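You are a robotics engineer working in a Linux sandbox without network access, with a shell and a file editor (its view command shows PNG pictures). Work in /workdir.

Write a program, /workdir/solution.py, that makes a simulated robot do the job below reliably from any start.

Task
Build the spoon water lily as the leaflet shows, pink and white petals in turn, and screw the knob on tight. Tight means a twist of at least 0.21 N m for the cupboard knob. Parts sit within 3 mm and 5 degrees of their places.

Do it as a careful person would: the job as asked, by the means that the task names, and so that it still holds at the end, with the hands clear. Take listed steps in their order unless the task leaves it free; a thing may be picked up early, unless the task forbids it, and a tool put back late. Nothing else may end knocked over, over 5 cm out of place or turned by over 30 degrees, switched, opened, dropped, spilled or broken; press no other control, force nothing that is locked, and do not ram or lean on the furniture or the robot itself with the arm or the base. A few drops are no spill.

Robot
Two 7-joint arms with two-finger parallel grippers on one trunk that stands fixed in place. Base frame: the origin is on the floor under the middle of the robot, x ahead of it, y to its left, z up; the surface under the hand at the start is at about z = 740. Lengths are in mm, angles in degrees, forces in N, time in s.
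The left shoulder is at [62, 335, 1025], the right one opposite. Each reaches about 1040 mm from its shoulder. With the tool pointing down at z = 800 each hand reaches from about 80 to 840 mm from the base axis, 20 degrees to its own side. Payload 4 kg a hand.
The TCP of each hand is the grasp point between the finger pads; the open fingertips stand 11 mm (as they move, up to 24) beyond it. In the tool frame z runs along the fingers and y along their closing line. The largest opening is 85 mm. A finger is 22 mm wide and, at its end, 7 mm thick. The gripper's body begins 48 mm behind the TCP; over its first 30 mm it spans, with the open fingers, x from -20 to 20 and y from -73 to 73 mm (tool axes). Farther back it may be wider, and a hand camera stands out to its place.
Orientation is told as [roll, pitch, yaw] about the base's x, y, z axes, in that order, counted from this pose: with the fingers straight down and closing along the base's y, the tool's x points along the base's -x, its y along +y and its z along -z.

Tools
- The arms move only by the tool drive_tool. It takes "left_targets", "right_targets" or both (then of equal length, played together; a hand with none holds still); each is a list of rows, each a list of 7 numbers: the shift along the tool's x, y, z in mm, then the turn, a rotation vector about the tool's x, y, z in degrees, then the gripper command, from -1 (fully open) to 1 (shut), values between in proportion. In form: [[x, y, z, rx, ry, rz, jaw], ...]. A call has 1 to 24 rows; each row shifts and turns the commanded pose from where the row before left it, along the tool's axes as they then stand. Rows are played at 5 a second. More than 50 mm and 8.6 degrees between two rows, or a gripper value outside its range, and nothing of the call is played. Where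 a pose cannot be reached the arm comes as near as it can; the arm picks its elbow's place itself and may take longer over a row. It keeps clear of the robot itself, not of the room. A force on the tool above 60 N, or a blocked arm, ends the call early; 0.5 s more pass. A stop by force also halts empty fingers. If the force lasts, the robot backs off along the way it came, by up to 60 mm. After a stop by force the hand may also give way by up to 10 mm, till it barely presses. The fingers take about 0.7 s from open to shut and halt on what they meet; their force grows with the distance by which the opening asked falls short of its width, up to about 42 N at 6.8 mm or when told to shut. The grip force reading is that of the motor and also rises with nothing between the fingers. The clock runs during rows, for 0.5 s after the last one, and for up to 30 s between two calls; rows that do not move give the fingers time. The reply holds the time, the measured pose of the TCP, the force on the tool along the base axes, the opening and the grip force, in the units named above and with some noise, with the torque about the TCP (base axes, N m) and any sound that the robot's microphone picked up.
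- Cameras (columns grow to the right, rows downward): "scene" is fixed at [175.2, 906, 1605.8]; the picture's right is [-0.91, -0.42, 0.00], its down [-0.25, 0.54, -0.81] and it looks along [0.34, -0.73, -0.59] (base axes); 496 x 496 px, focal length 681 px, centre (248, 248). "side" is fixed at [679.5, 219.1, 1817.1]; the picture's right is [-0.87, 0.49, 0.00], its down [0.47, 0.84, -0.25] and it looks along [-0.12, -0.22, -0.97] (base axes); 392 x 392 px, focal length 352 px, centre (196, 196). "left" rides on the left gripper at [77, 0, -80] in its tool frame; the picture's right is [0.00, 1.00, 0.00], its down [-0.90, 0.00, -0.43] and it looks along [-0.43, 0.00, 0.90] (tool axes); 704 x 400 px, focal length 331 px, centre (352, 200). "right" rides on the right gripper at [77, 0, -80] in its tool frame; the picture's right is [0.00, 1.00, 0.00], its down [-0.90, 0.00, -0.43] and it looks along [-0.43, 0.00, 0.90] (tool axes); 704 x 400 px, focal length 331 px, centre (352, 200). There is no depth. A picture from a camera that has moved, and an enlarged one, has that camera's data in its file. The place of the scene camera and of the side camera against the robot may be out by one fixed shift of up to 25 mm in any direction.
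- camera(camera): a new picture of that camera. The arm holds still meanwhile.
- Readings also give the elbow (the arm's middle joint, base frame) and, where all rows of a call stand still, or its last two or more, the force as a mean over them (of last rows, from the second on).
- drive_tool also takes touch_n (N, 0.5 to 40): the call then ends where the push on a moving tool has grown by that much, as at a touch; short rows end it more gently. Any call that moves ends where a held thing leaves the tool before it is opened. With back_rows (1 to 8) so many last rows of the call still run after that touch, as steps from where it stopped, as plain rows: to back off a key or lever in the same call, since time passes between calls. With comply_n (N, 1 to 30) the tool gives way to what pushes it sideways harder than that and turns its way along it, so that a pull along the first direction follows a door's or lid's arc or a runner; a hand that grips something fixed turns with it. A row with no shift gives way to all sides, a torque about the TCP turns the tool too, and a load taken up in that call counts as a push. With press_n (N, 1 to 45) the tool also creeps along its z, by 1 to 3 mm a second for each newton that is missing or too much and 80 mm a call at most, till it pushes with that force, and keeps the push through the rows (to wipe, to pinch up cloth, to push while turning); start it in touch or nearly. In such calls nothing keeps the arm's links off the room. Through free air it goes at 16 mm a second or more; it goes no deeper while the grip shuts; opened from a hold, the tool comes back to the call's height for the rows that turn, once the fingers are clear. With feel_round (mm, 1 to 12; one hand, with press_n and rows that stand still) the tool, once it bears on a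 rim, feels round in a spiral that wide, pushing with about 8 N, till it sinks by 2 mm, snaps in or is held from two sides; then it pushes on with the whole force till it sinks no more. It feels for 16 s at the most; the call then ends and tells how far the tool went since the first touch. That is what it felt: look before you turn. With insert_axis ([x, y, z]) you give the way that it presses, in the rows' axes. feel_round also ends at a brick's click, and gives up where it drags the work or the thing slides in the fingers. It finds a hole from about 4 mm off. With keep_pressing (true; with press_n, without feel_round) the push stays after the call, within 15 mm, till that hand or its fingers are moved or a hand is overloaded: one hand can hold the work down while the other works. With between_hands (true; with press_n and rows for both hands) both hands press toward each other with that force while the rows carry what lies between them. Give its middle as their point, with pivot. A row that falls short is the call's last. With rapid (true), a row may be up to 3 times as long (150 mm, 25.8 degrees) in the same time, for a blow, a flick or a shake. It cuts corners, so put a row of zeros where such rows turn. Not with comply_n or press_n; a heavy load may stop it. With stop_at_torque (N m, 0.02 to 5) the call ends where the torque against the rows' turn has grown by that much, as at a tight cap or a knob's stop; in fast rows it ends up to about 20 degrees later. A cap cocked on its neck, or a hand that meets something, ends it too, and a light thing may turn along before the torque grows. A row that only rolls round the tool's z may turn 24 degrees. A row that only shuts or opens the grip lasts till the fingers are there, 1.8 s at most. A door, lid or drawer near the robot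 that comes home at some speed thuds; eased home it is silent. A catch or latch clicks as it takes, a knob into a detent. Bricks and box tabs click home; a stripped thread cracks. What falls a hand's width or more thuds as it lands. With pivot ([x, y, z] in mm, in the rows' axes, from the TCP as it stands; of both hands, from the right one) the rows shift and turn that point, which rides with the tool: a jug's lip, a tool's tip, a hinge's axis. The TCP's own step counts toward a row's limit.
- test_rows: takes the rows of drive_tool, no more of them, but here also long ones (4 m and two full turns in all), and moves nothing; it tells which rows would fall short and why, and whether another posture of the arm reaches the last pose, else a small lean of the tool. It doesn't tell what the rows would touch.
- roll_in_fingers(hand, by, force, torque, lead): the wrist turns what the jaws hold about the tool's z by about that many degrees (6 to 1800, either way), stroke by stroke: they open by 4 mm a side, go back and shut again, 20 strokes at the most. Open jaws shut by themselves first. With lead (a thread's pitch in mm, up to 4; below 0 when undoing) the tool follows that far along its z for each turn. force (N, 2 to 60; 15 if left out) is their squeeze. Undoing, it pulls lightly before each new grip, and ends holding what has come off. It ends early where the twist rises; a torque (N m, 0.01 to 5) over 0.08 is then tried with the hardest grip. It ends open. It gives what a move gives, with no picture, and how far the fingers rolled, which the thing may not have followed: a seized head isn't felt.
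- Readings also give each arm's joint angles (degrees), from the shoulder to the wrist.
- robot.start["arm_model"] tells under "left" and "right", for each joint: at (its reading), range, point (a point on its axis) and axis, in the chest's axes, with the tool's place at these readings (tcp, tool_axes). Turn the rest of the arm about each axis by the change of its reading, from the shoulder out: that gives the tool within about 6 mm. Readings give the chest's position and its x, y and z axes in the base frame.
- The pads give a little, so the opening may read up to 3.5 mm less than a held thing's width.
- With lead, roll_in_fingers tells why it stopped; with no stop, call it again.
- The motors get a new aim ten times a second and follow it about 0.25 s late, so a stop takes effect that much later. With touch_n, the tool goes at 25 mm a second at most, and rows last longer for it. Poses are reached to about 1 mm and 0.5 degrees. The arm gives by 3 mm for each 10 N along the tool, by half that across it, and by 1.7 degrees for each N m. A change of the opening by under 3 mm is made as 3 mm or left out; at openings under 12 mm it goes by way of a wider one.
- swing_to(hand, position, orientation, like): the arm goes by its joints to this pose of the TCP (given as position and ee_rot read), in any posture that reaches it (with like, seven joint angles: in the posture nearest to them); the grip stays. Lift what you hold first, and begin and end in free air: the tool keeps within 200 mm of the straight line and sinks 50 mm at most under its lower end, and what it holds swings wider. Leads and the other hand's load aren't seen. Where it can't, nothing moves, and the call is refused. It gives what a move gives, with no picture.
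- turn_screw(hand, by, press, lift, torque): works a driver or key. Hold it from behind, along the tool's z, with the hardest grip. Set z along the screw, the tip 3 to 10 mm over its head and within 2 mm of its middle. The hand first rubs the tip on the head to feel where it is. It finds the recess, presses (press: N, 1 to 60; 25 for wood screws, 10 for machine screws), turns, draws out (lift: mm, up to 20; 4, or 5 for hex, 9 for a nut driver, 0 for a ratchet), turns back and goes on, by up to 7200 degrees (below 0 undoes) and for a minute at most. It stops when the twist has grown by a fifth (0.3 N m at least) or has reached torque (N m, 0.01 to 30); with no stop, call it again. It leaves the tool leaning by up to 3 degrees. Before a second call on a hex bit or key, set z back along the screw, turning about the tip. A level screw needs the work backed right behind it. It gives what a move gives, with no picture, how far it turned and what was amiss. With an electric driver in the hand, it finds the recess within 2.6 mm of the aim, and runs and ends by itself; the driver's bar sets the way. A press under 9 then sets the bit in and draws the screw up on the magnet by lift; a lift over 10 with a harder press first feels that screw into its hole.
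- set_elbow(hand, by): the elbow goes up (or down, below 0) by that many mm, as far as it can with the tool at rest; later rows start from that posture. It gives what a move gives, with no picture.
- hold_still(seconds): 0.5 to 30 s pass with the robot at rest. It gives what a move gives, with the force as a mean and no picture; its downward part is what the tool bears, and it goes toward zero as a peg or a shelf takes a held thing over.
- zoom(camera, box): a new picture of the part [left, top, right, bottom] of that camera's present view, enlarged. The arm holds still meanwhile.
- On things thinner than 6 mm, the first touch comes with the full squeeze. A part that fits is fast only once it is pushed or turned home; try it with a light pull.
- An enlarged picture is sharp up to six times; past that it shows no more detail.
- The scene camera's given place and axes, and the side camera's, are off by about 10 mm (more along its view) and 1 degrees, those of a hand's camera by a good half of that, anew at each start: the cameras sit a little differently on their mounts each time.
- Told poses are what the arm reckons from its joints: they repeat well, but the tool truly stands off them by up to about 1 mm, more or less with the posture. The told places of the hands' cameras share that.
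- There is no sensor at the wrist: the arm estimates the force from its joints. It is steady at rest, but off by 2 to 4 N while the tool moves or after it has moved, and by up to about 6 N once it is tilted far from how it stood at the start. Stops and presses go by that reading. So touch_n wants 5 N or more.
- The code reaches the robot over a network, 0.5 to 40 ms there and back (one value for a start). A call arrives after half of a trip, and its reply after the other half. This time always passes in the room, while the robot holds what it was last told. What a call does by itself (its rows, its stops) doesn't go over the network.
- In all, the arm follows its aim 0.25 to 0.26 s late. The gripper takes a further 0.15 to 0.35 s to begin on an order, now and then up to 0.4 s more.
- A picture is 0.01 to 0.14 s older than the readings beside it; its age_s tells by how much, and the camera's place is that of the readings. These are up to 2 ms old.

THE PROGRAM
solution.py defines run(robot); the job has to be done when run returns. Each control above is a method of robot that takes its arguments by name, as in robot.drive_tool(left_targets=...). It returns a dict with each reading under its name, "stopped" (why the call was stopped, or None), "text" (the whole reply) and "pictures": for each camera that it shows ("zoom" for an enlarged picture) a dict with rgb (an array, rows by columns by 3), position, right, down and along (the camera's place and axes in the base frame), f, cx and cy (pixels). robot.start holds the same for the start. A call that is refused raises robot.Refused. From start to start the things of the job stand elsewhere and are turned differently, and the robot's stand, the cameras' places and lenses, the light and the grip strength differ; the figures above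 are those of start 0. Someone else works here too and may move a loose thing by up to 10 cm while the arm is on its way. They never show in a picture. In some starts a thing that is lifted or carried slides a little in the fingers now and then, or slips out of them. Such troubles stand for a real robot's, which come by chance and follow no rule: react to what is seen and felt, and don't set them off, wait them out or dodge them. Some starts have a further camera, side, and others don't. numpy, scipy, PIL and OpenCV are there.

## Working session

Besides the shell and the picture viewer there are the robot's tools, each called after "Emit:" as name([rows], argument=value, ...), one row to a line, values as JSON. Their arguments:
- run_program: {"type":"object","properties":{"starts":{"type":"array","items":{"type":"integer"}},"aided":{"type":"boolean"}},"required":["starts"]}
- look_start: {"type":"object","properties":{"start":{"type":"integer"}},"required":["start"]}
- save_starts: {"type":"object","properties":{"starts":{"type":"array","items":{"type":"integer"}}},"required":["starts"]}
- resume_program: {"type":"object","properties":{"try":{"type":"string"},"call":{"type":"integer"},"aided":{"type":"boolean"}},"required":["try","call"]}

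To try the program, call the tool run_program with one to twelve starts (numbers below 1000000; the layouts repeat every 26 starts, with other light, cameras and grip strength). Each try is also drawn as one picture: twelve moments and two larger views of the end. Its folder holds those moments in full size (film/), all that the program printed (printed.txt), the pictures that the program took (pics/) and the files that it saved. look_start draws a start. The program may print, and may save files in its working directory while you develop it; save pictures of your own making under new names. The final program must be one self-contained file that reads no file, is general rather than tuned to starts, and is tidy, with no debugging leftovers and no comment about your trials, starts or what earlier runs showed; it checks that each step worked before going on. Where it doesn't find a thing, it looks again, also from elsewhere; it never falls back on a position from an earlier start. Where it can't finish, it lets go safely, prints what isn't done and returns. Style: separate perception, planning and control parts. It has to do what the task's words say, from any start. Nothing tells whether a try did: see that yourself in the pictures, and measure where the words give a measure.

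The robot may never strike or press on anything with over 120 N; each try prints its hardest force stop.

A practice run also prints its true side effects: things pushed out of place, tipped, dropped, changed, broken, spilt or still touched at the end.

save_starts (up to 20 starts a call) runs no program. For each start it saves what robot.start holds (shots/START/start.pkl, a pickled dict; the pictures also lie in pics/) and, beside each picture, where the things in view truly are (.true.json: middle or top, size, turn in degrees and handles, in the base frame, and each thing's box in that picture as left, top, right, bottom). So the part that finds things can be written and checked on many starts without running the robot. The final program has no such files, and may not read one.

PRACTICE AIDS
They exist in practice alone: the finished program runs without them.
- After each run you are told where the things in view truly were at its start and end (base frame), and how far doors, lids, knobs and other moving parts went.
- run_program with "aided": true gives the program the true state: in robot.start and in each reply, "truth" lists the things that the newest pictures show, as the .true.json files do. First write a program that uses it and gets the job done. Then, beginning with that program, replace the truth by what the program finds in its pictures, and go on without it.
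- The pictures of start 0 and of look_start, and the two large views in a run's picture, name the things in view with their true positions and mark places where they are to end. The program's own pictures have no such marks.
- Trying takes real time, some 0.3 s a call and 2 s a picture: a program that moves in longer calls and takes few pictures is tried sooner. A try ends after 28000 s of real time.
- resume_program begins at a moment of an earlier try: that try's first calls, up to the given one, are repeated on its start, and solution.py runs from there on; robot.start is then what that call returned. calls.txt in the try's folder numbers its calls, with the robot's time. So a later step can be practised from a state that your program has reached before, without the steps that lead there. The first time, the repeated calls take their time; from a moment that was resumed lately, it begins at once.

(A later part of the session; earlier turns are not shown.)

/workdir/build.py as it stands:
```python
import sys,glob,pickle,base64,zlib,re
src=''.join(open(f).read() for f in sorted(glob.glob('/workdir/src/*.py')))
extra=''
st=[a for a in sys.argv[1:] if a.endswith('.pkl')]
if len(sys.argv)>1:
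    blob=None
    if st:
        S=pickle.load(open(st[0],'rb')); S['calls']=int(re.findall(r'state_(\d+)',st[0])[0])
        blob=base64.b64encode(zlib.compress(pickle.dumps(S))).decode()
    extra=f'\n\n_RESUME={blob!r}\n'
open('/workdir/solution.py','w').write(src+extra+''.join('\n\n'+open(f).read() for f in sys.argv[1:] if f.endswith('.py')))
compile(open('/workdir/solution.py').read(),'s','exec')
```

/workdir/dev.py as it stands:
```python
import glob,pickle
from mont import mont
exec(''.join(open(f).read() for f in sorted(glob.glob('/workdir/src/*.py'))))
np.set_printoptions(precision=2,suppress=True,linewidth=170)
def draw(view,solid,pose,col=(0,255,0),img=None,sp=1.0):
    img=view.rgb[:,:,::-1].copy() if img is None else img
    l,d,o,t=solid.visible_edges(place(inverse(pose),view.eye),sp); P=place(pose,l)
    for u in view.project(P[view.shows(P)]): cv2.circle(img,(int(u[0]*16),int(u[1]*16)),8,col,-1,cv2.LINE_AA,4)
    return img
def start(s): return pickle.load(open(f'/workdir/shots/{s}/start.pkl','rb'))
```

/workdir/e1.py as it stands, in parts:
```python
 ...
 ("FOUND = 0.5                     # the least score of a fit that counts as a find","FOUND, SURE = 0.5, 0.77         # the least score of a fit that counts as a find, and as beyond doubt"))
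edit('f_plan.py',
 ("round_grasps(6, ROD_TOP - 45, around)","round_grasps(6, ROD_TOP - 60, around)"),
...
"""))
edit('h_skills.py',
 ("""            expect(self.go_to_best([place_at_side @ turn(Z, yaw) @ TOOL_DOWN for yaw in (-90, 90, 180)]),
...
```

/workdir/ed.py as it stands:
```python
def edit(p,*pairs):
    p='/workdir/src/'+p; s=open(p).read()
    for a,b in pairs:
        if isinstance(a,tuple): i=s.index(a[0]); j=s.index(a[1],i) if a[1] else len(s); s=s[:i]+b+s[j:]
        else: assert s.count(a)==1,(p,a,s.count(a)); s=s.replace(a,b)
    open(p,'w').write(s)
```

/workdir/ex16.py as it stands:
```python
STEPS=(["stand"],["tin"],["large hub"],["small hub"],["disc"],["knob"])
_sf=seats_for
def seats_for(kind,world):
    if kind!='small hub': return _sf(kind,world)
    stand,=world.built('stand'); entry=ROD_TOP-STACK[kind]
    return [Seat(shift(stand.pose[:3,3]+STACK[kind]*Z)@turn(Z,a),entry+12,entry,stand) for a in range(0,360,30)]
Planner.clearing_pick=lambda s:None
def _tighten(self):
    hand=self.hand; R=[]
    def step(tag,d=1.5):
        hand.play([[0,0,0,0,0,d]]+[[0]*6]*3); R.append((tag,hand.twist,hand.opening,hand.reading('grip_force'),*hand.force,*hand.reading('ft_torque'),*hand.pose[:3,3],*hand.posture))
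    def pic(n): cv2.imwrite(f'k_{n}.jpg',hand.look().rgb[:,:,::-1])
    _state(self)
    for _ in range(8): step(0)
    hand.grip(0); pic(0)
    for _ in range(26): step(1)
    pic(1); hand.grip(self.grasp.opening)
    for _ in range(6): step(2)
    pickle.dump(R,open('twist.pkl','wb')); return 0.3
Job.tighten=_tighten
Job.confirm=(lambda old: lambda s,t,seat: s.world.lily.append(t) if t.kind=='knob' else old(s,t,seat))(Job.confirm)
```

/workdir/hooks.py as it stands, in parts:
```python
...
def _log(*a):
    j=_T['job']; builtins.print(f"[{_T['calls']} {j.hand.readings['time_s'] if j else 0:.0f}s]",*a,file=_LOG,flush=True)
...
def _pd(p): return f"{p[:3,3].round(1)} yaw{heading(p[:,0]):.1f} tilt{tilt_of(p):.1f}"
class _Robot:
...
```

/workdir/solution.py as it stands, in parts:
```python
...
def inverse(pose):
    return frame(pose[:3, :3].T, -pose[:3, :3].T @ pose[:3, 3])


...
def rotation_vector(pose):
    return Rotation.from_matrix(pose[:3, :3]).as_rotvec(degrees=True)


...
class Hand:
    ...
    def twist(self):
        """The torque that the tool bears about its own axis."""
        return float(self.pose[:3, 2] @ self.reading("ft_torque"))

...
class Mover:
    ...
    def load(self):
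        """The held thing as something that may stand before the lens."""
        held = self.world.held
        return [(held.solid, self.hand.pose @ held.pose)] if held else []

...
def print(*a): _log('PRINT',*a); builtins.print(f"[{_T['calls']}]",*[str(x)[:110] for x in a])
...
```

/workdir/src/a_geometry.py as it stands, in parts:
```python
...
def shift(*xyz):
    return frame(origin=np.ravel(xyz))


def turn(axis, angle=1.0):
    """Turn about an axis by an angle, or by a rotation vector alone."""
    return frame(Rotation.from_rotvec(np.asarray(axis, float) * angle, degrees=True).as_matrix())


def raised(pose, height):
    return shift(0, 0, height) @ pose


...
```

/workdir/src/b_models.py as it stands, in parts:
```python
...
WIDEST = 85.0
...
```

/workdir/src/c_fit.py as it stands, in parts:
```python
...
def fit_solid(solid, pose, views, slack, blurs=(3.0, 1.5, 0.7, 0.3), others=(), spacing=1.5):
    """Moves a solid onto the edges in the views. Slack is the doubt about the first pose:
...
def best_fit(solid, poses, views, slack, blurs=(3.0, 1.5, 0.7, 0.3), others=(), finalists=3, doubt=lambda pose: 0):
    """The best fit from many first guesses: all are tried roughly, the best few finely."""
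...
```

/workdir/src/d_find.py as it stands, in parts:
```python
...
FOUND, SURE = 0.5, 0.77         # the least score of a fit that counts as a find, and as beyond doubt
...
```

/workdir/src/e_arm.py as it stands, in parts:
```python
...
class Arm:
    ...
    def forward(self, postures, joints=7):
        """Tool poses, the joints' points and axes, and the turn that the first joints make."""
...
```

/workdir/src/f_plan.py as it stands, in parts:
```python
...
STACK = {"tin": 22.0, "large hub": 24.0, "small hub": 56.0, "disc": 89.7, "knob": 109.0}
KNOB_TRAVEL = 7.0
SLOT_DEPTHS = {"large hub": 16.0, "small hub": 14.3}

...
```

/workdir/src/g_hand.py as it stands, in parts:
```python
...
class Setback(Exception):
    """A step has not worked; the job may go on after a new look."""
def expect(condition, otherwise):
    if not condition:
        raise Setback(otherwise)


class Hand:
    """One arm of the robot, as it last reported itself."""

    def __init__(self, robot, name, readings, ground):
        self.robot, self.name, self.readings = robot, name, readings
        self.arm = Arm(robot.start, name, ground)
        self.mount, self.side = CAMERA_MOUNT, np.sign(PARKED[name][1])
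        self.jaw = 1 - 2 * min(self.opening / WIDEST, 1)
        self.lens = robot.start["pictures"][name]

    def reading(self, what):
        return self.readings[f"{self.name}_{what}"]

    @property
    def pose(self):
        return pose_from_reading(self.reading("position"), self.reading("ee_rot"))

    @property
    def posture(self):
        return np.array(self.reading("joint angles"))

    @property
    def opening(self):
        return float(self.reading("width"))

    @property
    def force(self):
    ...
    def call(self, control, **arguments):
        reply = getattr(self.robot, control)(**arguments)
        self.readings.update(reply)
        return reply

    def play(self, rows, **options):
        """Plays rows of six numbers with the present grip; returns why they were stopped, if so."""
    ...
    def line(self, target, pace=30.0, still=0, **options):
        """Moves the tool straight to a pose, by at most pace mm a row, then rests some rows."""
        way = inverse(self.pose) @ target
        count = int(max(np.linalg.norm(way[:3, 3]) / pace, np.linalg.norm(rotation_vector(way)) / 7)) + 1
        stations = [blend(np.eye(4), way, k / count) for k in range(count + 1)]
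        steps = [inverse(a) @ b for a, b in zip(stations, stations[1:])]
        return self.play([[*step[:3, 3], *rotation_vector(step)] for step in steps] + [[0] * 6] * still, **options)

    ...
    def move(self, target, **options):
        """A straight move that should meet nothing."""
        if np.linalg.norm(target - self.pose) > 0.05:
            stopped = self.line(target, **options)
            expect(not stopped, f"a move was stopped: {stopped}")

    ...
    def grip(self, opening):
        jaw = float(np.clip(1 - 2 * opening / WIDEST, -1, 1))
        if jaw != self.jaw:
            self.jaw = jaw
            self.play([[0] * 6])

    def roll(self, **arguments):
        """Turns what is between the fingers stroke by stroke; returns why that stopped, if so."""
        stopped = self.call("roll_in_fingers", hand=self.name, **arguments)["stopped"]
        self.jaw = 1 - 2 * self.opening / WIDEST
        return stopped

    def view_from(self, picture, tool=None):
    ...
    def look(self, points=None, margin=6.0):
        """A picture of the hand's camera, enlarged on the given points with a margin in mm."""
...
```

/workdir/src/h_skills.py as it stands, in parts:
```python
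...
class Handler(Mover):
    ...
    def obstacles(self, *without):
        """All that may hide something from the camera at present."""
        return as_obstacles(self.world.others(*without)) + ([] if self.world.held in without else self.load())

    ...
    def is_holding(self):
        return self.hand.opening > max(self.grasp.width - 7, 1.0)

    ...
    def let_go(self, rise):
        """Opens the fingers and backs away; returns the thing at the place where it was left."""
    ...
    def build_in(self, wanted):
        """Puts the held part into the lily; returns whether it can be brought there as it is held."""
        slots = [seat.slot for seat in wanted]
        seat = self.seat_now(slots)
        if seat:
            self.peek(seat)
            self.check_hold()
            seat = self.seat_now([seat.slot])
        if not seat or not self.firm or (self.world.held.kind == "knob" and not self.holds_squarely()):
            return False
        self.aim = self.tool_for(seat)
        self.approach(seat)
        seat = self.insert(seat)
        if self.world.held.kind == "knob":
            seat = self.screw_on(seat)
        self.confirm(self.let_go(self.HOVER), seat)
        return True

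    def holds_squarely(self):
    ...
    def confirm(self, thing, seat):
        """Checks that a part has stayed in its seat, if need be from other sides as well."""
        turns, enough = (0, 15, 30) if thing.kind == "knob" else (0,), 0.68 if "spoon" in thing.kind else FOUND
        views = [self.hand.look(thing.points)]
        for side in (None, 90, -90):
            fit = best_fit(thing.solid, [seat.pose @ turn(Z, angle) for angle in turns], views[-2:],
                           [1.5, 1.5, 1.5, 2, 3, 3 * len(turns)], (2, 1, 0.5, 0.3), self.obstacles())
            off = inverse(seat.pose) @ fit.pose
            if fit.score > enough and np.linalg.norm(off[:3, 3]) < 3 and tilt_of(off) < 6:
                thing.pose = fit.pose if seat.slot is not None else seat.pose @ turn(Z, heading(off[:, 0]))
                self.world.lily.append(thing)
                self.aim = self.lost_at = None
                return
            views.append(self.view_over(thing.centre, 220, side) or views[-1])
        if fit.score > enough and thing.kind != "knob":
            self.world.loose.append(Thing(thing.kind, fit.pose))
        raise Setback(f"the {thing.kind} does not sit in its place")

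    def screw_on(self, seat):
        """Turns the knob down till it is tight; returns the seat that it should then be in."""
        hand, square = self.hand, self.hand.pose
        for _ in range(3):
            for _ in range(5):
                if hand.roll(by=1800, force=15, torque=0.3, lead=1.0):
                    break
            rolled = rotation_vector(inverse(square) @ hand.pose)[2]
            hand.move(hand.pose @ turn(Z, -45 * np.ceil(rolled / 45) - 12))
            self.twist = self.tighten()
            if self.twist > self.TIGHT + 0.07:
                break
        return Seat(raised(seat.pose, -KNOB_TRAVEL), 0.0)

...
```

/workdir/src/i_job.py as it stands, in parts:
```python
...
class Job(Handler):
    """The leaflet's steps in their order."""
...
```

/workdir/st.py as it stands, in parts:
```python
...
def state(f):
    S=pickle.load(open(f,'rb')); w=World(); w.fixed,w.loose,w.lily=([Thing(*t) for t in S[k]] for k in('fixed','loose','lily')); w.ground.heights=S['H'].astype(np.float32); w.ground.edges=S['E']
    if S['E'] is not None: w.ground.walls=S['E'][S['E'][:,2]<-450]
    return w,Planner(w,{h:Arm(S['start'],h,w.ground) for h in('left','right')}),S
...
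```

```bash
cd /workdir; cat st.py; cat src/e_arm.py; cat > u4.py <<'EOF'
import pickle,numpy as np,sys
from st import *
import solution as S_
np.set_printoptions(precision=2,suppress=True,linewidth=250)
for d in ['runs/038_start29','runs/038_start34','runs/038_start36']:
    R=np.array(pickle.load(open(d+'/twist.pkl','rb')))
    import glob
    w,p,S=state(sorted(glob.glob(d+'/state*'))[-1]); arm=p.arms[S['hand']]
    T=arm.forward(R[:,-7:])[0]; a=np.array([S_.rotation_vector(S_.inverse(T[0])@t)[2] for t in T]); lag=np.arange(len(a))*1.5-a
    print(d); print(lag[:8]); print(lag[8:34]); print(lag[34:]); print(R[:,-7:][::3])
EOF
python u4.py
```

```text
from dev import *
def state(f):
    S=pickle.load(open(f,'rb')); w=World(); w.fixed,w.loose,w.lily=([Thing(*t) for t in S[k]] for k in('fixed','loose','lily')); w.ground.heights=S['H'].astype(np.float32); w.ground.edges=S['E']
    if S['E'] is not None: w.ground.walls=S['E'][S['E'][:,2]<-450]
    return w,Planner(w,{h:Arm(S['start'],h,w.ground) for h in('left','right')}),S
def pd(p): return f"{p[:3,3].round(1)} yaw{heading(p[:,0]):.1f} tilt{tilt_of(p):.1f}"


# ======================================================================================
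# Planning: the arms' postures
# ======================================================================================

class Arm:
    """The kinematics of one arm, for many postures at once."""

    ELBOW_TWISTS = (0.0, -15.0, 15.0, -30.0, 30.0, -50.0, 50.0)
    MARGINS = np.array([8.0, 8.0, 8.0, 5.0, 8.0, 4.0, 5.0])
    LEAST_ELBOW_BEND, LEAST_WRIST_BEND = 20.0, 12.0

    def __init__(self, start, hand, ground):
        self.ground, model = ground, start["arm_model"][hand]
        chest = frame(np.array(start["chest axes"]).T, start["chest position"])
        self.points, self.axes = place(chest, model["point"]), unit(np.array(model["axis"]) @ chest[:3, :3].T)
        self.tool = chest @ frame(np.array(model["tool_axes"]).T, model["tcp"])
        tool, points, axes, _ = self.forward(-np.array([model["at"]]))
        self.tool, self.points, self.axes = tool[0], points[0], axes[0]
        self.low, self.high = np.array(model["range"]).T + [self.MARGINS, -self.MARGINS]
        self.low[3], self.low[5] = self.LEAST_ELBOW_BEND, self.LEAST_WRIST_BEND
        self.shoulder = self.points[1]
        self.wrist = place(inverse(self.tool), self.points[5])
        self.links = np.linalg.norm(self.points[[3, 5]] - self.points[[1, 3]], axis=1)

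    def forward(self, postures, joints=7):
        """Tool poses, the joints' points and axes, and the turn that the first joints make."""
        moved = np.tile(np.eye(4), (len(postures), 1, 1))
        points, axes = [], []
        for point, axis, angles in list(zip(self.points, self.axes, np.radians(postures).T))[:joints]:
            points.append(moved[:, :3, :3] @ point + moved[:, :3, 3])
            axes.append(moved[:, :3, :3] @ axis)
            cross = np.cross(np.eye(3), axis)
            angles = angles[:, None, None]
            moved[:, :3, :3] = moved[:, :3, :3] @ (np.eye(3) + np.sin(angles) * cross
                                                   + (1 - np.cos(angles)) * cross @ cross)
            moved[:, :3, 3] = points[-1] - moved[:, :3, :3] @ point
        return moved @ self.tool, np.stack(points, 1), np.stack(axes, 1), moved

    def solve(self, poses, twists):
        """Elbow-up postures for the poses with the third joint given; NaN where there is none."""
        wrists = poses[:, :3, :3] @ self.wrist + poses[:, :3, 3]
        reach = wrists - self.shoulder
        upper, fore = self.links
        bend = np.arccos(np.clip(((reach ** 2).sum(1) - upper ** 2 - fore ** 2) / (2 * upper * fore), -1, 0.98))
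        lean = (np.arctan2(np.hypot(reach[:, 0], reach[:, 1]), reach[:, 2])
                - np.arctan2(fore * np.sin(bend), upper + fore * np.cos(bend)))
        signs = np.sign(self.axes[:, 2])
        postures = np.zeros((len(poses), 7))
        postures[:, [0, 1, 3]] = np.degrees([signs[0] * np.arctan2(reach[:, 1], reach[:, 0]), lean, bend]).T
        postures[:, 2] = twists
        for _ in range(7):
            _, points, axes, moved = self.forward(postures, 4)
            wrist = moved[:, :3, :3] @ self.points[5] + moved[:, :3, 3]
            slopes = np.cross(axes, wrist[:, None] - points)[:, [0, 1, 3]]
            steps = np.linalg.solve(slopes @ slopes.transpose(0, 2, 1) + 25 * np.eye(3),
                                    slopes @ (wrists - wrist)[..., None])[..., 0]
            postures[:, [0, 1, 3]] += np.degrees(np.clip(steps, -0.4, 0.4))
        rest = moved[:, :3, :3].transpose(0, 2, 1) @ poses[:, :3, :3] @ self.tool[:3, :3].T
        postures[:, 4] = signs[4] * np.degrees(np.arctan2(rest[:, 1, 2], rest[:, 0, 2]))
        postures[:, 5] = np.degrees(np.arccos(np.clip(rest[:, 2, 2], -1, 1)))
        postures[:, 6] = signs[6] * np.degrees(np.arctan2(rest[:, 2, 1], -rest[:, 2, 0]))
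        good = (np.linalg.norm(wrists - wrist, axis=1) < 1) & (self.room(postures) > 0).all(1)
        return np.where(good[:, None], postures, np.nan)

    def room(self, postures):
        return np.minimum(postures - self.low, self.high - postures)

    def wall_room(self, postures):
        """How far the forearm's axis is from what may hang on the walls."""
        joints = self.forward(postures, 6)[1]
        return self.ground.room_by_walls(np.linspace(joints[:, 3], joints[:, 5], 4)).min(0)

    def strain(self, postures):
        """It grows toward the joints' limits, with the elbow's twist and near the walls."""
        strain = (np.maximum(1 - self.room(postures) / 15, 0) ** 2).sum(1) + np.abs(postures[:, 2]) / 50
        valid = np.isfinite(strain)
        strain[valid] += (np.maximum(110 - self.wall_room(postures[valid]), 0) / 18) ** 2
        return strain

    def postures_along(self, paths):
        """For each short path of tool poses, the easiest postures that follow it, and their strain."""
        paths = np.array(paths)
        count, length, twists = len(paths), paths.shape[1], len(self.ELBOW_TWISTS)
        found = self.solve(np.repeat(paths, twists, axis=0).reshape(-1, 4, 4),
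                           np.tile(np.repeat(self.ELBOW_TWISTS, length), count)).reshape(count, twists, length, 7)
        strain = self.strain(found.reshape(-1, 7)).reshape(found.shape[:3]).max(2)
        jumps = np.abs(np.diff(found, axis=2)).max((2, 3), initial=0)
        strain = np.where(jumps < 60, np.nan_to_num(strain, nan=np.inf), np.inf)
        best = strain.argmin(1)
        return found[np.arange(count), best], strain[np.arange(count), best]
runs/038_start29
[-0.   -0.34 -0.07  0.06 -0.24 -0.23 -0.14 -0.11]
[0.28 0.13 0.06 0.48 0.41 0.34 0.27 0.29 0.23 0.39 0.47 0.5  0.56 0.69 0.35 0.45 0.58 0.38 0.31 0.34 0.37 0.2  0.81 0.21 0.4  0.18]
[-0.18 -0.14 -0.21 -0.19  0.07  0.  ]
[[ 48.4  39.2  -5.4  82.5   3.2  58.6 -33. ]
 [ 49.1  39.1  -4.2  82.7   2.4  58.4 -36.8]
 [ 49.8  38.9  -3.   82.8   1.5  58.3 -40.8]
 [ 50.4  38.8  -1.9  82.9   0.6  58.2 -44.3]
 [ 51.1  38.7  -0.8  83.1  -0.1  58.  -48. ]
 [ 51.8  38.6   0.4  83.3  -1.   57.8 -51.9]
 [ 52.4  38.8   1.5  82.8  -1.9  58.4 -55.5]
 [ 53.1  38.8   2.6  82.9  -2.7  58.4 -59.2]
 [ 53.8  38.8   3.8  82.9  -3.6  58.5 -63.1]
 [ 54.6  38.7   5.1  83.1  -4.4  58.4 -67.2]
 [ 55.3  38.7   6.2  83.2  -5.1  58.3 -70.7]
 [ 56.1  38.8   7.5  83.1  -6.1  58.5 -75.1]
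 [ 56.8  38.8   8.8  83.2  -7.   58.5 -79.2]
 [ 57.5  38.8   9.9  83.3  -7.8  58.5 -82.9]]
runs/038_start34
[ 0.    0.17  0.4  -0.12  0.07  0.13  0.28 -0.05]
[0.45 0.5  0.53 0.82 0.56 0.59 0.57 0.62 0.5  0.48 0.26 0.64 0.56 0.68 0.51 0.64 0.56 0.62 0.59 0.63 0.48 0.8  0.7  0.59 0.54 0.53]
[ 0.3   0.16  0.19  0.13  0.29 -0.12]
[[  35.1   59.6   10.9   41.   -10.3   83.4  -85.4]
 [  35.2   59.6   11.6   41.2  -11.1   83.2  -89.6]
 [  35.6   59.6   12.4   41.2  -11.6   83.3  -93.6]
 [  35.7   59.6   13.1   41.2  -12.4   83.5  -97.5]
 [  36.    59.6   13.9   41.3  -13.1   83.4 -101.7]
 [  36.3   59.5   14.7   41.8  -13.8   83.  -105.8]
 [  36.4   59.8   15.5   41.1  -14.5   83.8 -110.4]
 [  36.7   59.7   16.3   41.4  -15.1   83.6 -114.2]
 [  37.    59.6   17.1   41.8  -15.7   83.3 -118.5]
 [  37.4   59.9   18.    41.3  -16.3   83.9 -122.9]
 [  37.7   59.9   18.8   41.4  -16.9   83.9 -127.1]
 [  37.8   59.8   19.6   41.6  -17.6   83.7 -131.3]
 [  38.    60.    20.4   41.3  -18.4   84.2 -135.9]
 [  38.1   60.2   21.2   41.   -19.1   84.6 -140.4]]
runs/038_start36
[ 0.   -0.41 -0.31 -0.29 -0.09 -0.01 -0.34 -0.22]
[ 0.16  0.25  0.28  0.33  0.    0.41  0.2   0.5   0.26  0.21  0.5   0.42  0.28  0.19  0.3   0.21  0.02  0.06  0.07  0.13  0.09 -0.    0.18  0.19  0.05 -0.13]
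[-0.18 -0.42 -0.32 -0.31 -0.1  -0.09]
[[  45.5   37.8    5.7   85.4   -3.9   58.3  -61.8]
 [  46.1   37.8    6.9   85.4   -4.9   58.4  -65.7]
 [  46.7   37.8    8.    85.4   -5.8   58.5  -69.5]
 [  47.1   37.8    8.9   85.5   -6.7   58.5  -72.6]
 [  47.9   37.9   10.2   85.4   -7.5   58.7  -76.7]
 [  48.8   37.9   11.4   85.6   -8.1   58.5  -80.3]
 [  49.2   37.9   12.4   85.8   -9.2   58.5  -83.8]
 [  50.2   37.9   13.8   86.    -9.9   58.3  -88.1]
 [  50.9   38.    15.    85.9  -10.7   58.6  -92.1]
 [  51.6   38.1   16.2   86.   -11.5   58.7  -95.8]
 [  52.2   38.2   17.3   86.   -12.4   58.8  -99.5]
 [  53.    38.4   18.6   85.8  -13.2   59.3 -103.7]
 [  53.7   38.5   19.8   85.7  -14.1   59.5 -107.7]
 [  54.2   38.6   20.8   85.8  -15.    59.6 -111.2]]
```

```bash
cd /workdir; cat > ex17.py <<'EOF'
def run(robot):
    R=_Robot(robot); job=Job(R); h=job.hand; out={}
    def series(tag,n,d=1.5):
        L=[]
        for _ in range(n):
            h.play([[0,0,0,0,0,d]]+[[0]*6]*2); S['cmd']+=d
            a=rotation_vector(inverse(S['p0'])@h.pose)[2]
            L.append((-h.twist,((S['cmd']-a+180)%360-180)/1.7,h.opening))
        L=np.array(L); out[tag]=L; builtins.print(tag,'mean',L.mean(0),'sd',L.std(0),'gf',h.reading('grip_force'))
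        return L
    S={'cmd':0.0,'p0':h.pose}
    series('free0',16); h.grip(0); series('knob',60); h.grip(46); series('free1',16)
    h.grip(66); h.play([[0,0,11.2,0,0,0]]*2+[[0]*6]*2); series('free2',16); h.grip(0); series('disc',36); h.grip(66); series('free3',16)
    h.play([[0,0,-30,0,0,0]]*3); h.grip(0); builtins.print('empty',h.reading('grip_force'))
    pickle.dump(out,open('tw.pkl','wb'))
EOF
python build.py hooks.py ex17.py runs/038_start36/state_0321.pkl
```

```text
(no output)
```

Emit:
resume_program(try="038_start36", call=321)

```text
start 36: the program ran to its end; ended at 848 s after 168 calls; force stops 0; side effects: none; picture: runs/040_start36/film.png
truly, at the start (base frame, mm): lily stand middle [443.0, 15.0, 795.0], turned 157.0 degrees; tart tin middle [515.0, -272.0, 748.0], turned -93.0 degrees; large hub middle [536.0, -389.0, 756.0], turned -91.0 degrees; soup spoon middle [457.0, 303.0, 743.0], turned -3.0 degrees; soup spoon middle [712.0, 199.0, 743.0], turned 30.0 degrees; soup spoon middle [413.0, 195.0, 743.0], turned -167.0 degrees; soup spoon middle [594.0, -77.0, 743.0], turned -53.0 degrees; soup spoon middle [794.0, 366.0, 743.0], turned -146.0 degrees; soup spoon middle [545.0, 182.0, 743.0], turned 177.0 degrees; soup spoon middle [688.0, -2.0, 743.0], turned 104.0 degrees; soup spoon middle [600.0, 23.0, 743.0], turned 132.0 degrees; small hub middle [666.0, -455.0, 761.0], turned -153.0 degrees; teaspoon middle [694.0, -178.0, 742.0], turned 100.0 degrees; teaspoon middle [387.0, -413.0, 742.0], turned 180.0 degrees; teaspoon middle [830.0, -480.0, 742.0], turned 47.0 degrees; teaspoon middle [425.0, -109.0, 742.0], turned -40.0 degrees
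truly, at the end (base frame, mm): lily stand middle [439.0, 4.0, 795.0], turned 142.0 degrees; tart tin middle [440.0, 4.0, 770.0], turned -124.0 degrees; large hub middle [440.0, 5.0, 780.0], turned -105.0 degrees; soup spoon middle [457.0, 303.0, 743.0], turned -3.0 degrees; soup spoon middle [712.0, 199.0, 743.0], turned 30.0 degrees; soup spoon middle [413.0, 195.0, 743.0], turned -167.0 degrees; soup spoon middle [594.0, -77.0, 743.0], turned -53.0 degrees; soup spoon middle [794.0, 366.0, 743.0], turned -146.0 degrees; soup spoon middle [545.0, 182.0, 743.0], turned 177.0 degrees; soup spoon middle [688.0, -2.0, 743.0], turned 104.0 degrees; soup spoon middle [600.0, 23.0, 743.0], turned 132.0 degrees; small hub middle [440.0, 4.0, 818.0], turned 104.0 degrees; teaspoon middle [694.0, -178.0, 742.0], turned 100.0 degrees; teaspoon middle [387.0, -413.0, 742.0], turned 180.0 degrees; teaspoon middle [830.0, -480.0, 742.0], turned 47.0 degrees; teaspoon middle [425.0, -109.0, 742.0], turned -40.0 degrees
free0 mean [ 0.05 -0.04 46.8 ] sd [0.09 0.08 0.  ] gf 0.0
knob mean [ 0.32  0.21 31.1 ] sd [0.1  0.08 0.28] gf 23.6
free1 mean [ 0.03 -0.04 45.6 ] sd [0.07 0.08 0.  ] gf 0.0
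free2 mean [ 0.06 -0.04 65.7 ] sd [0.08 0.07 0.  ] gf 0.2
disc mean [ 0.06 13.46 50.5 ] sd [0.12 8.44 0.  ] gf 23.7
free3 mean [ 0.04 34.23 66.23] sd [0.08 3.57 0.64] gf 3.2
empty 19.2
```

```bash
cd /workdir; cut -c1-260 runs/040_start36/log.txt | head -20; python -c "
import pickle,numpy as np
np.set_printoptions(precision=2,suppress=True,linewidth=220)
o=pickle.load(open('runs/040_start36/tw.pkl','rb'))
for k in ('free0','knob','disc'): print(k); print(o[k].T)"
```

```text
free0
[[ 0.16 -0.1   0.07 -0.04  0.02 -0.04 -0.06  0.09  0.22  0.18  0.08  0.07 -0.02  0.11 -0.01  0.06]
 [ 0.06 -0.18 -0.06 -0.06  0.    0.06 -0.12 -0.12 -0.06  0.    0.    0.12 -0.12 -0.06 -0.06 -0.  ]
 [46.8  46.8  46.8  46.8  46.8  46.8  46.8  46.8  46.8  46.8  46.8  46.8  46.8  46.8  46.8  46.8 ]]
knob
[[ 0.32  0.27  0.32  0.38  0.26  0.32  0.18  0.16  0.19  0.22  0.21  0.21  0.37  0.46  0.23  0.31  0.28  0.48  0.49  0.44  0.48  0.46  0.34  0.27  0.39  0.16  0.2   0.25  0.34  0.23  0.39  0.29  0.19  0.44  0.11  0.32
   0.33  0.41  0.41  0.26  0.28  0.43  0.31  0.5   0.36  0.29  0.4   0.43  0.4   0.22  0.14  0.1   0.37  0.4   0.32  0.26  0.27  0.36  0.49  0.33]
 [ 0.23  0.18  0.23  0.29  0.12  0.29  0.3   0.11  0.05  0.17  0.29  0.23  0.23  0.29  0.18  0.35  0.23  0.29  0.29  0.18  0.17  0.29  0.29  0.23  0.29  0.17  0.29  0.17  0.11  0.05  0.29  0.29  0.23  0.23  0.11  0.17
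   0.11  0.23  0.11  0.23  0.23  0.29  0.11  0.35  0.17  0.11  0.23  0.29  0.17  0.11  0.17  0.06  0.29  0.17  0.29  0.35  0.17  0.29  0.23  0.12]
 [31.3  31.3  31.3  31.3  31.3  31.3  31.3  31.3  30.7  30.7  30.7  30.7  30.7  30.7  30.7  30.7  31.3  31.3  31.3  31.3  31.3  31.3  31.3  31.3  31.3  31.3  31.3  31.3  31.3  31.3  30.7  30.7  30.7  30.7  30.7  30.7
  31.3  31.3  31.3  31.3  31.3  31.3  31.3  31.3  31.3  31.3  31.3  31.3  31.3  31.3  31.3  31.3  30.7  30.7  30.7  30.7  30.7  30.7  31.3  31.3 ]]
disc
[[ 0.26  0.25  0.25  0.22  0.21  0.18  0.26  0.21  0.23  0.23  0.11  0.07  0.06 -0.1  -0.04 -0.04 -0.07 -0.07 -0.07 -0.07 -0.08  0.09  0.09 -0.04 -0.03 -0.02 -0.    0.09  0.09 -0.02 -0.02 -0.1  -0.   -0.04 -0.04 -0.07]
 [ 0.3   0.3   0.7   1.53  2.41  3.23  4.12  4.94  5.82  6.65  7.17  8.    8.88  9.65 10.35 11.18 12.12 12.94 13.65 14.53 15.41 16.18 17.   17.95 18.83 19.54 20.42 21.18 22.07 22.78 23.66 24.54 25.42 26.19 27.07 27.71]
 [50.5  50.5  50.5  50.5  50.5  50.5  50.5  50.5  50.5  50.5  50.5  50.5  50.5  50.5  50.5  50.5  50.5  50.5  50.5  50.5  50.5  50.5  50.5  50.5  50.5  50.5  50.5  50.5  50.5  50.5  50.5  50.5  50.5  50.5  50.5  50.5 ]]
```

```bash
cd /workdir; cat ed.py; cat > /tmp/e.py <<'EOF'
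from ed import edit
edit('g_hand.py',
('''        """Turns what is between the fingers stroke by stroke; returns why that stopped, if so."""
        stopped = self.call("roll_in_fingers", hand=self.name, **arguments)["stopped"]
        self.jaw = 1 - 2 * self.opening / WIDEST
        return stopped
''','''        """Turns what is between the fingers stroke by stroke; returns how far, and why that stopped, if so."""
        reply = self.call("roll_in_fingers", hand=self.name, **arguments)
        self.jaw = 1 - 2 * self.opening / WIDEST
        return abs(reply["fingers rolled"]), reply["stopped"]

    def twists(self, step):
        """Rolls the wrist on by steps; after each, yields the torque against it. That is the mean of two rough
        measures, the arm's own estimate and how far it gives, and has an offset."""
        aim = self.pose
        while True:
            self.play([[0, 0, 0, 0, 0, step]] + [[0] * 6] * 2)
            aim = aim @ turn(Z, step)
            behind = rotation_vector(inverse(self.pose) @ aim)[2]
            yield (behind / self.GIVE - self.pose[:3, 2] @ self.reading("ft_torque")) / 2
'''),
('''    @property
    def twist(self):
        """The torque that the tool bears about its own axis."""
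        return float(self.pose[:3, 2] @ self.reading("ft_torque"))

''',''),
('''    """One arm of the robot, as it last reported itself."""

''','''    """One arm of the robot, as it last reported itself."""

    GIVE = 1.7                  # degrees for each N m

'''))
s=open('/workdir/src/h_skills.py').read()
s=s[:s.index('    def screw_on(self, seat):')]+'''    def screw_on(self):
        """Turns the knob down its thread and tightens it."""
        hand, square, rolled = self.hand, self.hand.pose, 0.0
        for _ in range(3):
            for _ in range(4):
                angle, stopped = hand.roll(by=1800, force=15, torque=0.3, lead=KNOB_LEAD)
                rolled += angle
                if stopped:
                    break
            down = min(rolled / 360 * KNOB_LEAD, KNOB_TRAVEL)
            hand.move(shift(*(hand.pose - square)[:2, 3], -down) @ square @ turn(Z, -40))
            self.twist = self.tighten()
            if self.twist > self.TIGHT + 0.03:
                break
        if down < KNOB_TRAVEL - 2 or self.twist < self.TIGHT / 2:
            self.unscrew(rolled)
            raise Setback("the knob does not run down its thread")
        self.world.lily.append(self.let_go(self.HOVER))
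        self.aim = self.lost_at = None

    def tighten(self):
        """Turns the knob on with the hardest grip, by one of its lobes at the most; returns the greatest twist,
        taken as a mean over some steps and set against that of the same steps in the free air."""
        twists, means = self.hand.twists(2.0), []
        free = np.mean(list(itertools.islice(twists, 10)))
        self.hand.grip(0)
        expect(self.is_holding(), "the knob has come off")
        borne = list(itertools.islice(twists, 7))
        while len(borne) < 24 and max(means, default=0) < self.TIGHT + 0.07:
            borne.append(next(twists))
            means.append(np.mean(borne[-8:]) - free)
        self.hand.grip(self.grasp.opening)
        return max(means)

    def unscrew(self, angle):
        """Takes the knob off again."""
        angle, self.twist, self.firm = min(angle, 360 * KNOB_TRAVEL / KNOB_LEAD) + 360, 0.0, False
        while angle > 10:
            rolled, stopped = self.hand.roll(by=-min(angle, 1800), force=40, lead=-KNOB_LEAD)
            angle = 0 if stopped else angle - rolled
        self.hand.grip(0)
        self.hand.move(raised(self.hand.pose, self.HOVER), pace=5, touch_n=7)
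'''
open('/workdir/src/h_skills.py','w').write(s)
edit('h_skills.py',
('''        if self.world.held.kind == "knob":
            seat = self.screw_on(seat)
        self.confirm(self.let_go(self.HOVER), seat)
''','''        if self.world.held.kind == "knob":
            self.screw_on()
        else:
            self.confirm(self.let_go(self.HOVER), seat)
'''),
('''        turns, enough = (0, 15, 30) if thing.kind == "knob" else (0,), 0.68 if "spoon" in thing.kind else FOUND
        views = [self.hand.look(thing.points)]
        for side in (None, 90, -90):
            fit = best_fit(thing.solid, [seat.pose @ turn(Z, angle) for angle in turns], views[-2:],
                           [1.5, 1.5, 1.5, 2, 3, 3 * len(turns)], (2, 1, 0.5, 0.3), self.obstacles())
''','''        views, enough = [self.hand.look(thing.points)], 0.68 if "spoon" in thing.kind else FOUND
        for side in (None, 90, -90):
            fit = fit_solid(thing.solid, seat.pose, views[-2:], [1.5, 1.5, 1.5, 2, 3, 3], (2, 1, 0.5, 0.3),
                            self.obstacles())
'''),
('''        if fit.score > enough and thing.kind != "knob":
''','''        if fit.score > enough:
'''))
edit('f_plan.py',('KNOB_TRAVEL = 7.0\n','KNOB_TRAVEL, KNOB_LEAD = 6.0, 1.0\n'))
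EOF
PYTHONPATH=/workdir python /tmp/e.py; cat src/c_fit.py
```

```text
def edit(p,*pairs):
    p='/workdir/src/'+p; s=open(p).read()
    for a,b in pairs:
        if isinstance(a,tuple): i=s.index(a[0]); j=s.index(a[1],i) if a[1] else len(s); s=s[:i]+b+s[j:]
        else: assert s.count(a)==1,(p,a,s.count(a)); s=s.replace(a,b)
    open(p,'w').write(s)


# ======================================================================================
# Perception: pictures, and solids fitted to their edges
# ======================================================================================

TONES = np.array([[1 / 3, 1, 0.5], [1 / 3, -1, 0.5], [1 / 3, 0, -1]], np.float32)  # light, red, yellow


class View:
    """A picture of a hand camera, with the tool's pose and the fingers that stand before the lens."""

    def __init__(self, picture, tool, mount, fingers=None):
        self.rgb = picture["rgb"]
        self.focal = float(picture["f"])
        self.centre = np.array([picture["cx"], picture["cy"]]) - 0.5
        self.size = np.array(self.rgb.shape[1::-1])
        self.tool, self.mount = tool, mount
        self.smooth = cv2.GaussianBlur(self.rgb.astype(np.float32), (0, 0), 0.9) + 12.0
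        self.fingers = fingers

    @property
    def camera(self):
        return self.tool @ self.mount

    @property
    def eye(self):
        return self.camera[:3, 3]

    def project(self, points):
        local = place(inverse(self.camera), points)
        return local[..., :2] / np.maximum(local[..., 2:], 1.0) * self.focal + self.centre

    def rays(self, pixels):
        flat = (np.asarray(pixels, float) - self.centre) / self.focal
        return np.concatenate([flat, np.ones_like(flat[..., :1])], -1) @ self.camera[:3, :3].T

    def at_height(self, pixels, z):
        rays = self.rays(pixels)
        return self.eye + rays * (z - self.eye[2]) / np.minimum(rays[..., 2:], -1e-3)

    def scale_at(self, point):
        """Pixels per mm."""
        return self.focal / max((point - self.eye) @ self.camera[:3, 2], 1.0)

    def frames(self, points):
        pixels = self.project(points)
        return ((pixels > 3) & (pixels < self.size - 4)).all(-1)

    def free_of_fingers(self):
        mask = np.ones(self.rgb.shape[:2], np.uint8)
        for piece in self.fingers.pieces:
            grown = piece.points + 2 * np.sign(piece.points - piece.middle)
            pixels = np.clip(self.project(place(self.tool, grown)), -1e5, 1e5).astype(np.int32)
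            cv2.fillConvexPoly(mask, cv2.convexHull(pixels), 0)
        return mask

    def overlooks(self, points):
        """A quick test whether points far below the fingers are in the picture."""
        columns, rows = np.moveaxis(np.clip(self.project(points), 0, self.size - 1).astype(int), -1, 0)
        return self.frames(points) & (self.free_of_fingers[rows, columns] > 0)

    def shows(self, points, others=(), grow=1.0):
        """Whether each point is in the picture, with neither the fingers nor others before it."""
        seen = self.frames(points)
        for solid, pose in [*([(self.fingers, self.tool)] if self.fingers else []), *others]:
            back = inverse(pose)
            if seen.any():
                seen[seen] = ~solid.hides(place(back, points[seen]), place(back, self.eye), grow)
        return seen

    def sample(self, pixels):
        pixels = pixels.astype(np.float32)
        return cv2.remap(self.smooth, pixels[..., 0], pixels[..., 1], cv2.INTER_LINEAR,
                         borderMode=cv2.BORDER_REPLICATE)

    def tones(self, points):
        """Light, red and yellow at rows and columns of points."""
        return np.log(self.sample(self.project(points))) @ TONES

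    def table_tones(self):
        """The wooden table is the largest of the yellowish areas."""
        tones = np.log(self.smooth[::8, ::8]).reshape(-1, 3) @ TONES
        order = np.argsort(tones[:, 2])
        return np.median(tones[order[int(0.55 * len(order)):int(0.9 * len(order))]], axis=0)


def sharpened(picture, tiles):
    """One large picture from enlargements of the parts of a picture, lit as that picture is."""
    side = round(len(tiles) ** 0.5)
    rough = cv2.resize(picture["rgb"], None, fx=side, fy=side).astype(np.float32)
    parts = [part for row in np.vsplit(rough, side) for part in np.hsplit(row, side)]
    for part, tile in zip(parts, tiles):
        fine = tile["rgb"].astype(np.float32)
        part[:] = fine * (cv2.GaussianBlur(part, (0, 0), 8) + 1) / (cv2.GaussianBlur(fine, (0, 0), 8) + 1)
    return {"rgb": np.clip(rough, 0, 255).astype(np.uint8), **{key: picture[key] * side for key in ("f", "cx", "cy")}}


def edge_strength(tags, slopes):
    """How much a change of (brightness, redness, yellowness), going outward, suits each tag."""
    light, red, yellow = slopes.transpose(2, 0, 1)
    plain = np.sqrt(light ** 2 + 2 * red ** 2 + 2 * yellow ** 2)
    suited = {
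        "hole": 0.6 * light,
        "pink": 0.7 * yellow - 1.3 * red,
        "purple": 0.8 * yellow - 0.4 * red,
        "white": np.maximum(1.6 * yellow - 0.5 * light, -light),
        "green": red,
        "orange": -0.8 * red - 0.6 * yellow,
        "yellow": -yellow,
        "wood": np.maximum(-2.5 * red - 1.5 * yellow, 0.5 * plain),
        "black": 0.5 * light + yellow,
    }
    strength = plain
    for tag in set(tags) & set(suited):
        strength = np.where((tags == tag)[:, None], np.maximum(suited[tag], 0), strength)
    return strength


class Edges:
    """A solid's visible edge points in one view, and the picture's edges found across each."""

    CHOICES = 4

    def __init__(self, view, solid, pose, reach, others=(), spacing=1.5):
        local, direction, outward, tags = solid.visible_edges(place(inverse(pose), view.eye), spacing)
        seen = view.shows(place(pose, local), others)
        self.view, self.local, self.tags = view, local[seen], tags[seen]
        self.scale = view.scale_at(place(pose, solid.middle))
        self.pixels = view.project(place(pose, self.local))
        run = view.project(place(pose, self.local + 0.1 * direction[seen])) - self.pixels
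        self.normals = unit(run[:, ::-1] * [1, -1])
        out = view.project(place(pose, self.local + 0.1 * outward[seen])) - self.pixels
        self.normals *= np.where((out * self.normals).sum(1) < 0, -1, 1)[:, None]
        self.offsets = self.weights = np.zeros((0, self.CHOICES))
        if len(self.local):
            self.search(int(np.clip(reach * self.scale, 4, 70)))

    def search(self, reach):
        steps = np.arange(-reach - 2, reach + 3)
        lines = self.pixels[:, None] + steps[None, :, None] * self.normals[:, None]
        beside = self.normals[:, None, ::-1] * [1, -1]
        profile = sum(self.view.sample(lines + k * beside) for k in (-1.5, 0, 1.5)) / 3
        level = cv2.blur(profile, (13, 1), borderType=cv2.BORDER_REPLICATE)[:, 1:-1]
        strength = edge_strength(self.tags, (profile[:, 2:] - profile[:, :-2]) / (2 * level) @ TONES)
        before, here, after = strength[:, :-2], strength[:, 1:-1], strength[:, 2:]
        peaks = np.where((here > before) & (here >= after), here, 0)
        exact = steps[2:-2] + 0.5 * (before - after) / np.minimum(before - 2 * here + after, -1e-9)
        best = np.argsort(-peaks, axis=1)[:, :self.CHOICES]
        power = np.take_along_axis(peaks, best, 1) ** 2
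        self.offsets = np.where(power > 0, np.take_along_axis(exact, best, 1), 0) / self.scale
        self.weights = power / (power + 0.03 ** 2) * np.sqrt(power / (power.max(1, keepdims=True) + 1e-9))

    def travel(self, pose):
        """How far each point has moved across its edge, in mm, if the solid has this pose."""
        return ((self.view.project(place(pose, self.local)) - self.pixels) * self.normals).sum(1) / self.scale

    def pull(self, travel, blur):
        """For each point the gap to the edge that it most likely belongs to, and the trust in it."""
        gaps = self.offsets - travel[:, None]
        odds = self.weights * np.exp(-0.5 * (gaps / max(blur, 0.7 / self.scale)) ** 2)
        total = odds.sum(1)
        return (odds * gaps).sum(1) / (total + 1e-9), total / (total + 0.15)


@dataclass
class Fit:
    pose: np.ndarray
    score: float                # share of the visible edge points that lie on an edge
    count: int
    shares: dict                # that share for each tag


def nudged(pose, pivot, step):
    """The pose shifted by step[:3] and turned by step[3:] about a point of it, in its own axes."""
    return pose @ shift(pivot + step[:3]) @ turn(step[3:]) @ shift(-pivot)


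def fit_solid(solid, pose, views, slack, blurs=(3.0, 1.5, 0.7, 0.3), others=(), spacing=1.5):
    """Moves a solid onto the edges in the views. Slack is the doubt about the first pose:
    three shifts and three turns in the solid's own axes."""
    step, probes = np.zeros(6), np.eye(6) * 0.01
    stiffness = np.diag(1 / np.square(slack))
    for blur in blurs:
        now = nudged(pose, solid.middle, step)
        edges = [Edges(view, solid, now, 3 * blur + 0.5, others, spacing) for view in views]
        slopes = np.vstack([np.stack([e.travel(nudged(pose, solid.middle, step + probe)) / 0.01
                                      for probe in probes], 1) for e in edges])
        for _ in range(5):
            now = nudged(pose, solid.middle, step)
            gaps, trust = np.hstack([e.pull(e.travel(now), blur) for e in edges])
            weighted = slopes.T * trust / (2 * blur) ** 2
            step = step + np.linalg.solve(weighted @ slopes + stiffness, weighted @ gaps - stiffness @ step)
    pose = nudged(pose, solid.middle, step)
    trust = np.hstack([e.pull(e.travel(pose), blurs[-1])[1] for e in edges])
    tags = np.hstack([e.tags for e in edges])
    shares = {tag: float(trust[tags == tag].mean()) for tag in set(tags)}
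    return Fit(pose, float(trust.sum() / (len(trust) + 5)), len(trust), shares)


def best_fit(solid, poses, views, slack, blurs=(3.0, 1.5, 0.7, 0.3), others=(), finalists=3, doubt=lambda pose: 0):
    """The best fit from many first guesses: all are tried roughly, the best few finely."""
    def merit(fit):
        return fit.score - doubt(fit.pose)

    spacing = max(solid.radius / 25, 1.0)
    rough = [fit_solid(solid, pose, views, slack, blurs[:2], others, 2 * spacing) for pose in poses]
    return max((fit_solid(solid, fit.pose, views, slack, blurs[1:], others, spacing)
                for fit in sorted(rough, key=merit)[-finalists:]), key=merit)


def fit_mount(marks):
    """Where the camera truly sits on the hand, and the largest miss of that fit. Each mark is a pose
    of the tool, and where one and the same point then lay in the camera's frame."""
    def mount(x):
        return CAMERA_MOUNT @ shift(x[:3]) @ turn(x[3:6])

    def misses(x):
        gaps = [(place(inverse(tool @ mount(x)), x[6:]) - seen, unit(seen)) for tool, seen in marks]
        return np.concatenate([gap - 0.8 * (gap @ depth) * depth for gap, depth in gaps])

    first = np.r_[np.zeros(6), place(marks[0][0] @ CAMERA_MOUNT, marks[0][1])]
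    best = least_squares(lambda x: np.r_[misses(x) / 0.2, x[:6] / [4, 4, 8, 0.6, 0.6, 0.6]], first).x
    return mount(best), np.abs(misses(best)).max()
```

```bash
cd /workdir; head -7 ex16.py > ex18.py; cat >> ex18.py <<'EOF'
_so=Job.screw_on; _n=[0]
def _screw(s):
    _n[0]+=1
    if _n[0]==1:
        h=s.hand; foot=h.pose@s.world.held.pose
        h.move(raised(h.pose,6)); T=foot@turn(Y,9)@inverse(s.world.held.pose)
        h.move(raised(T,6)); h.line(raised(T,-4),pace=2,touch_n=7); _log('   tilted',_pd(h.pose))
    _so(s)
Job.screw_on=_screw
EOF
python build.py hooks.py ex18.py runs/038_start36/state_0280.pkl
```

```text
(no output)
```

Emit:
resume_program(try="038_start36", call=280)

```text
start 36: the program ran to its end; ended at 943 s after 449 calls; force stops 0; side effects: none; picture: runs/041_start36/film.png
truly, at the start (base frame, mm): lily stand middle [443.0, 15.0, 795.0], turned 157.0 degrees; tart tin middle [515.0, -272.0, 748.0], turned -93.0 degrees; large hub middle [536.0, -389.0, 756.0], turned -91.0 degrees; soup spoon middle [457.0, 303.0, 743.0], turned -3.0 degrees; soup spoon middle [712.0, 199.0, 743.0], turned 30.0 degrees; soup spoon middle [413.0, 195.0, 743.0], turned -167.0 degrees; soup spoon middle [594.0, -77.0, 743.0], turned -53.0 degrees; soup spoon middle [794.0, 366.0, 743.0], turned -146.0 degrees; soup spoon middle [545.0, 182.0, 743.0], turned 177.0 degrees; soup spoon middle [688.0, -2.0, 743.0], turned 104.0 degrees; soup spoon middle [600.0, 23.0, 743.0], turned 132.0 degrees; small hub middle [666.0, -455.0, 761.0], turned -153.0 degrees; teaspoon middle [694.0, -178.0, 742.0], turned 100.0 degrees; teaspoon middle [387.0, -413.0, 742.0], turned 180.0 degrees; teaspoon middle [830.0, -480.0, 742.0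], turned 47.0 degrees; teaspoon middle [425.0, -109.0, 742.0], turned -40.0 degrees
truly, at the end (base frame, mm): lily stand middle [443.0, 15.0, 795.0], turned 157.0 degrees; tart tin middle [443.0, 15.0, 770.0], turned -109.0 degrees; large hub middle [443.0, 15.0, 780.0], turned -90.0 degrees; soup spoon middle [457.0, 303.0, 743.0], turned -3.0 degrees; soup spoon middle [712.0, 199.0, 743.0], turned 30.0 degrees; soup spoon middle [413.0, 195.0, 743.0], turned -167.0 degrees; soup spoon middle [594.0, -77.0, 743.0], turned -53.0 degrees; soup spoon middle [794.0, 366.0, 743.0], turned -146.0 degrees; soup spoon middle [545.0, 182.0, 743.0], turned 177.0 degrees; soup spoon middle [688.0, -2.0, 743.0], turned 104.0 degrees; soup spoon middle [600.0, 23.0, 743.0], turned 132.0 degrees; small hub middle [443.0, 15.0, 818.0], turned 120.0 degrees; teaspoon middle [694.0, -178.0, 742.0], turned 100.0 degrees; teaspoon middle [387.0, -413.0, 742.0], turned 180.0 degrees; teaspoon middle [830.0, -480.0, 742.0], turned 47.0 degrees; teaspoon middle [425.0, -109.0, 742.0], turned -40.0 degrees
[333] Trying again: the knob has come off.
[416] Trying again: the knob is no longer where it was.
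[727] Stopped: a knob is nowhere to be seen. Not built in: pink spoon, white spoon, teaspoon, knob.
```

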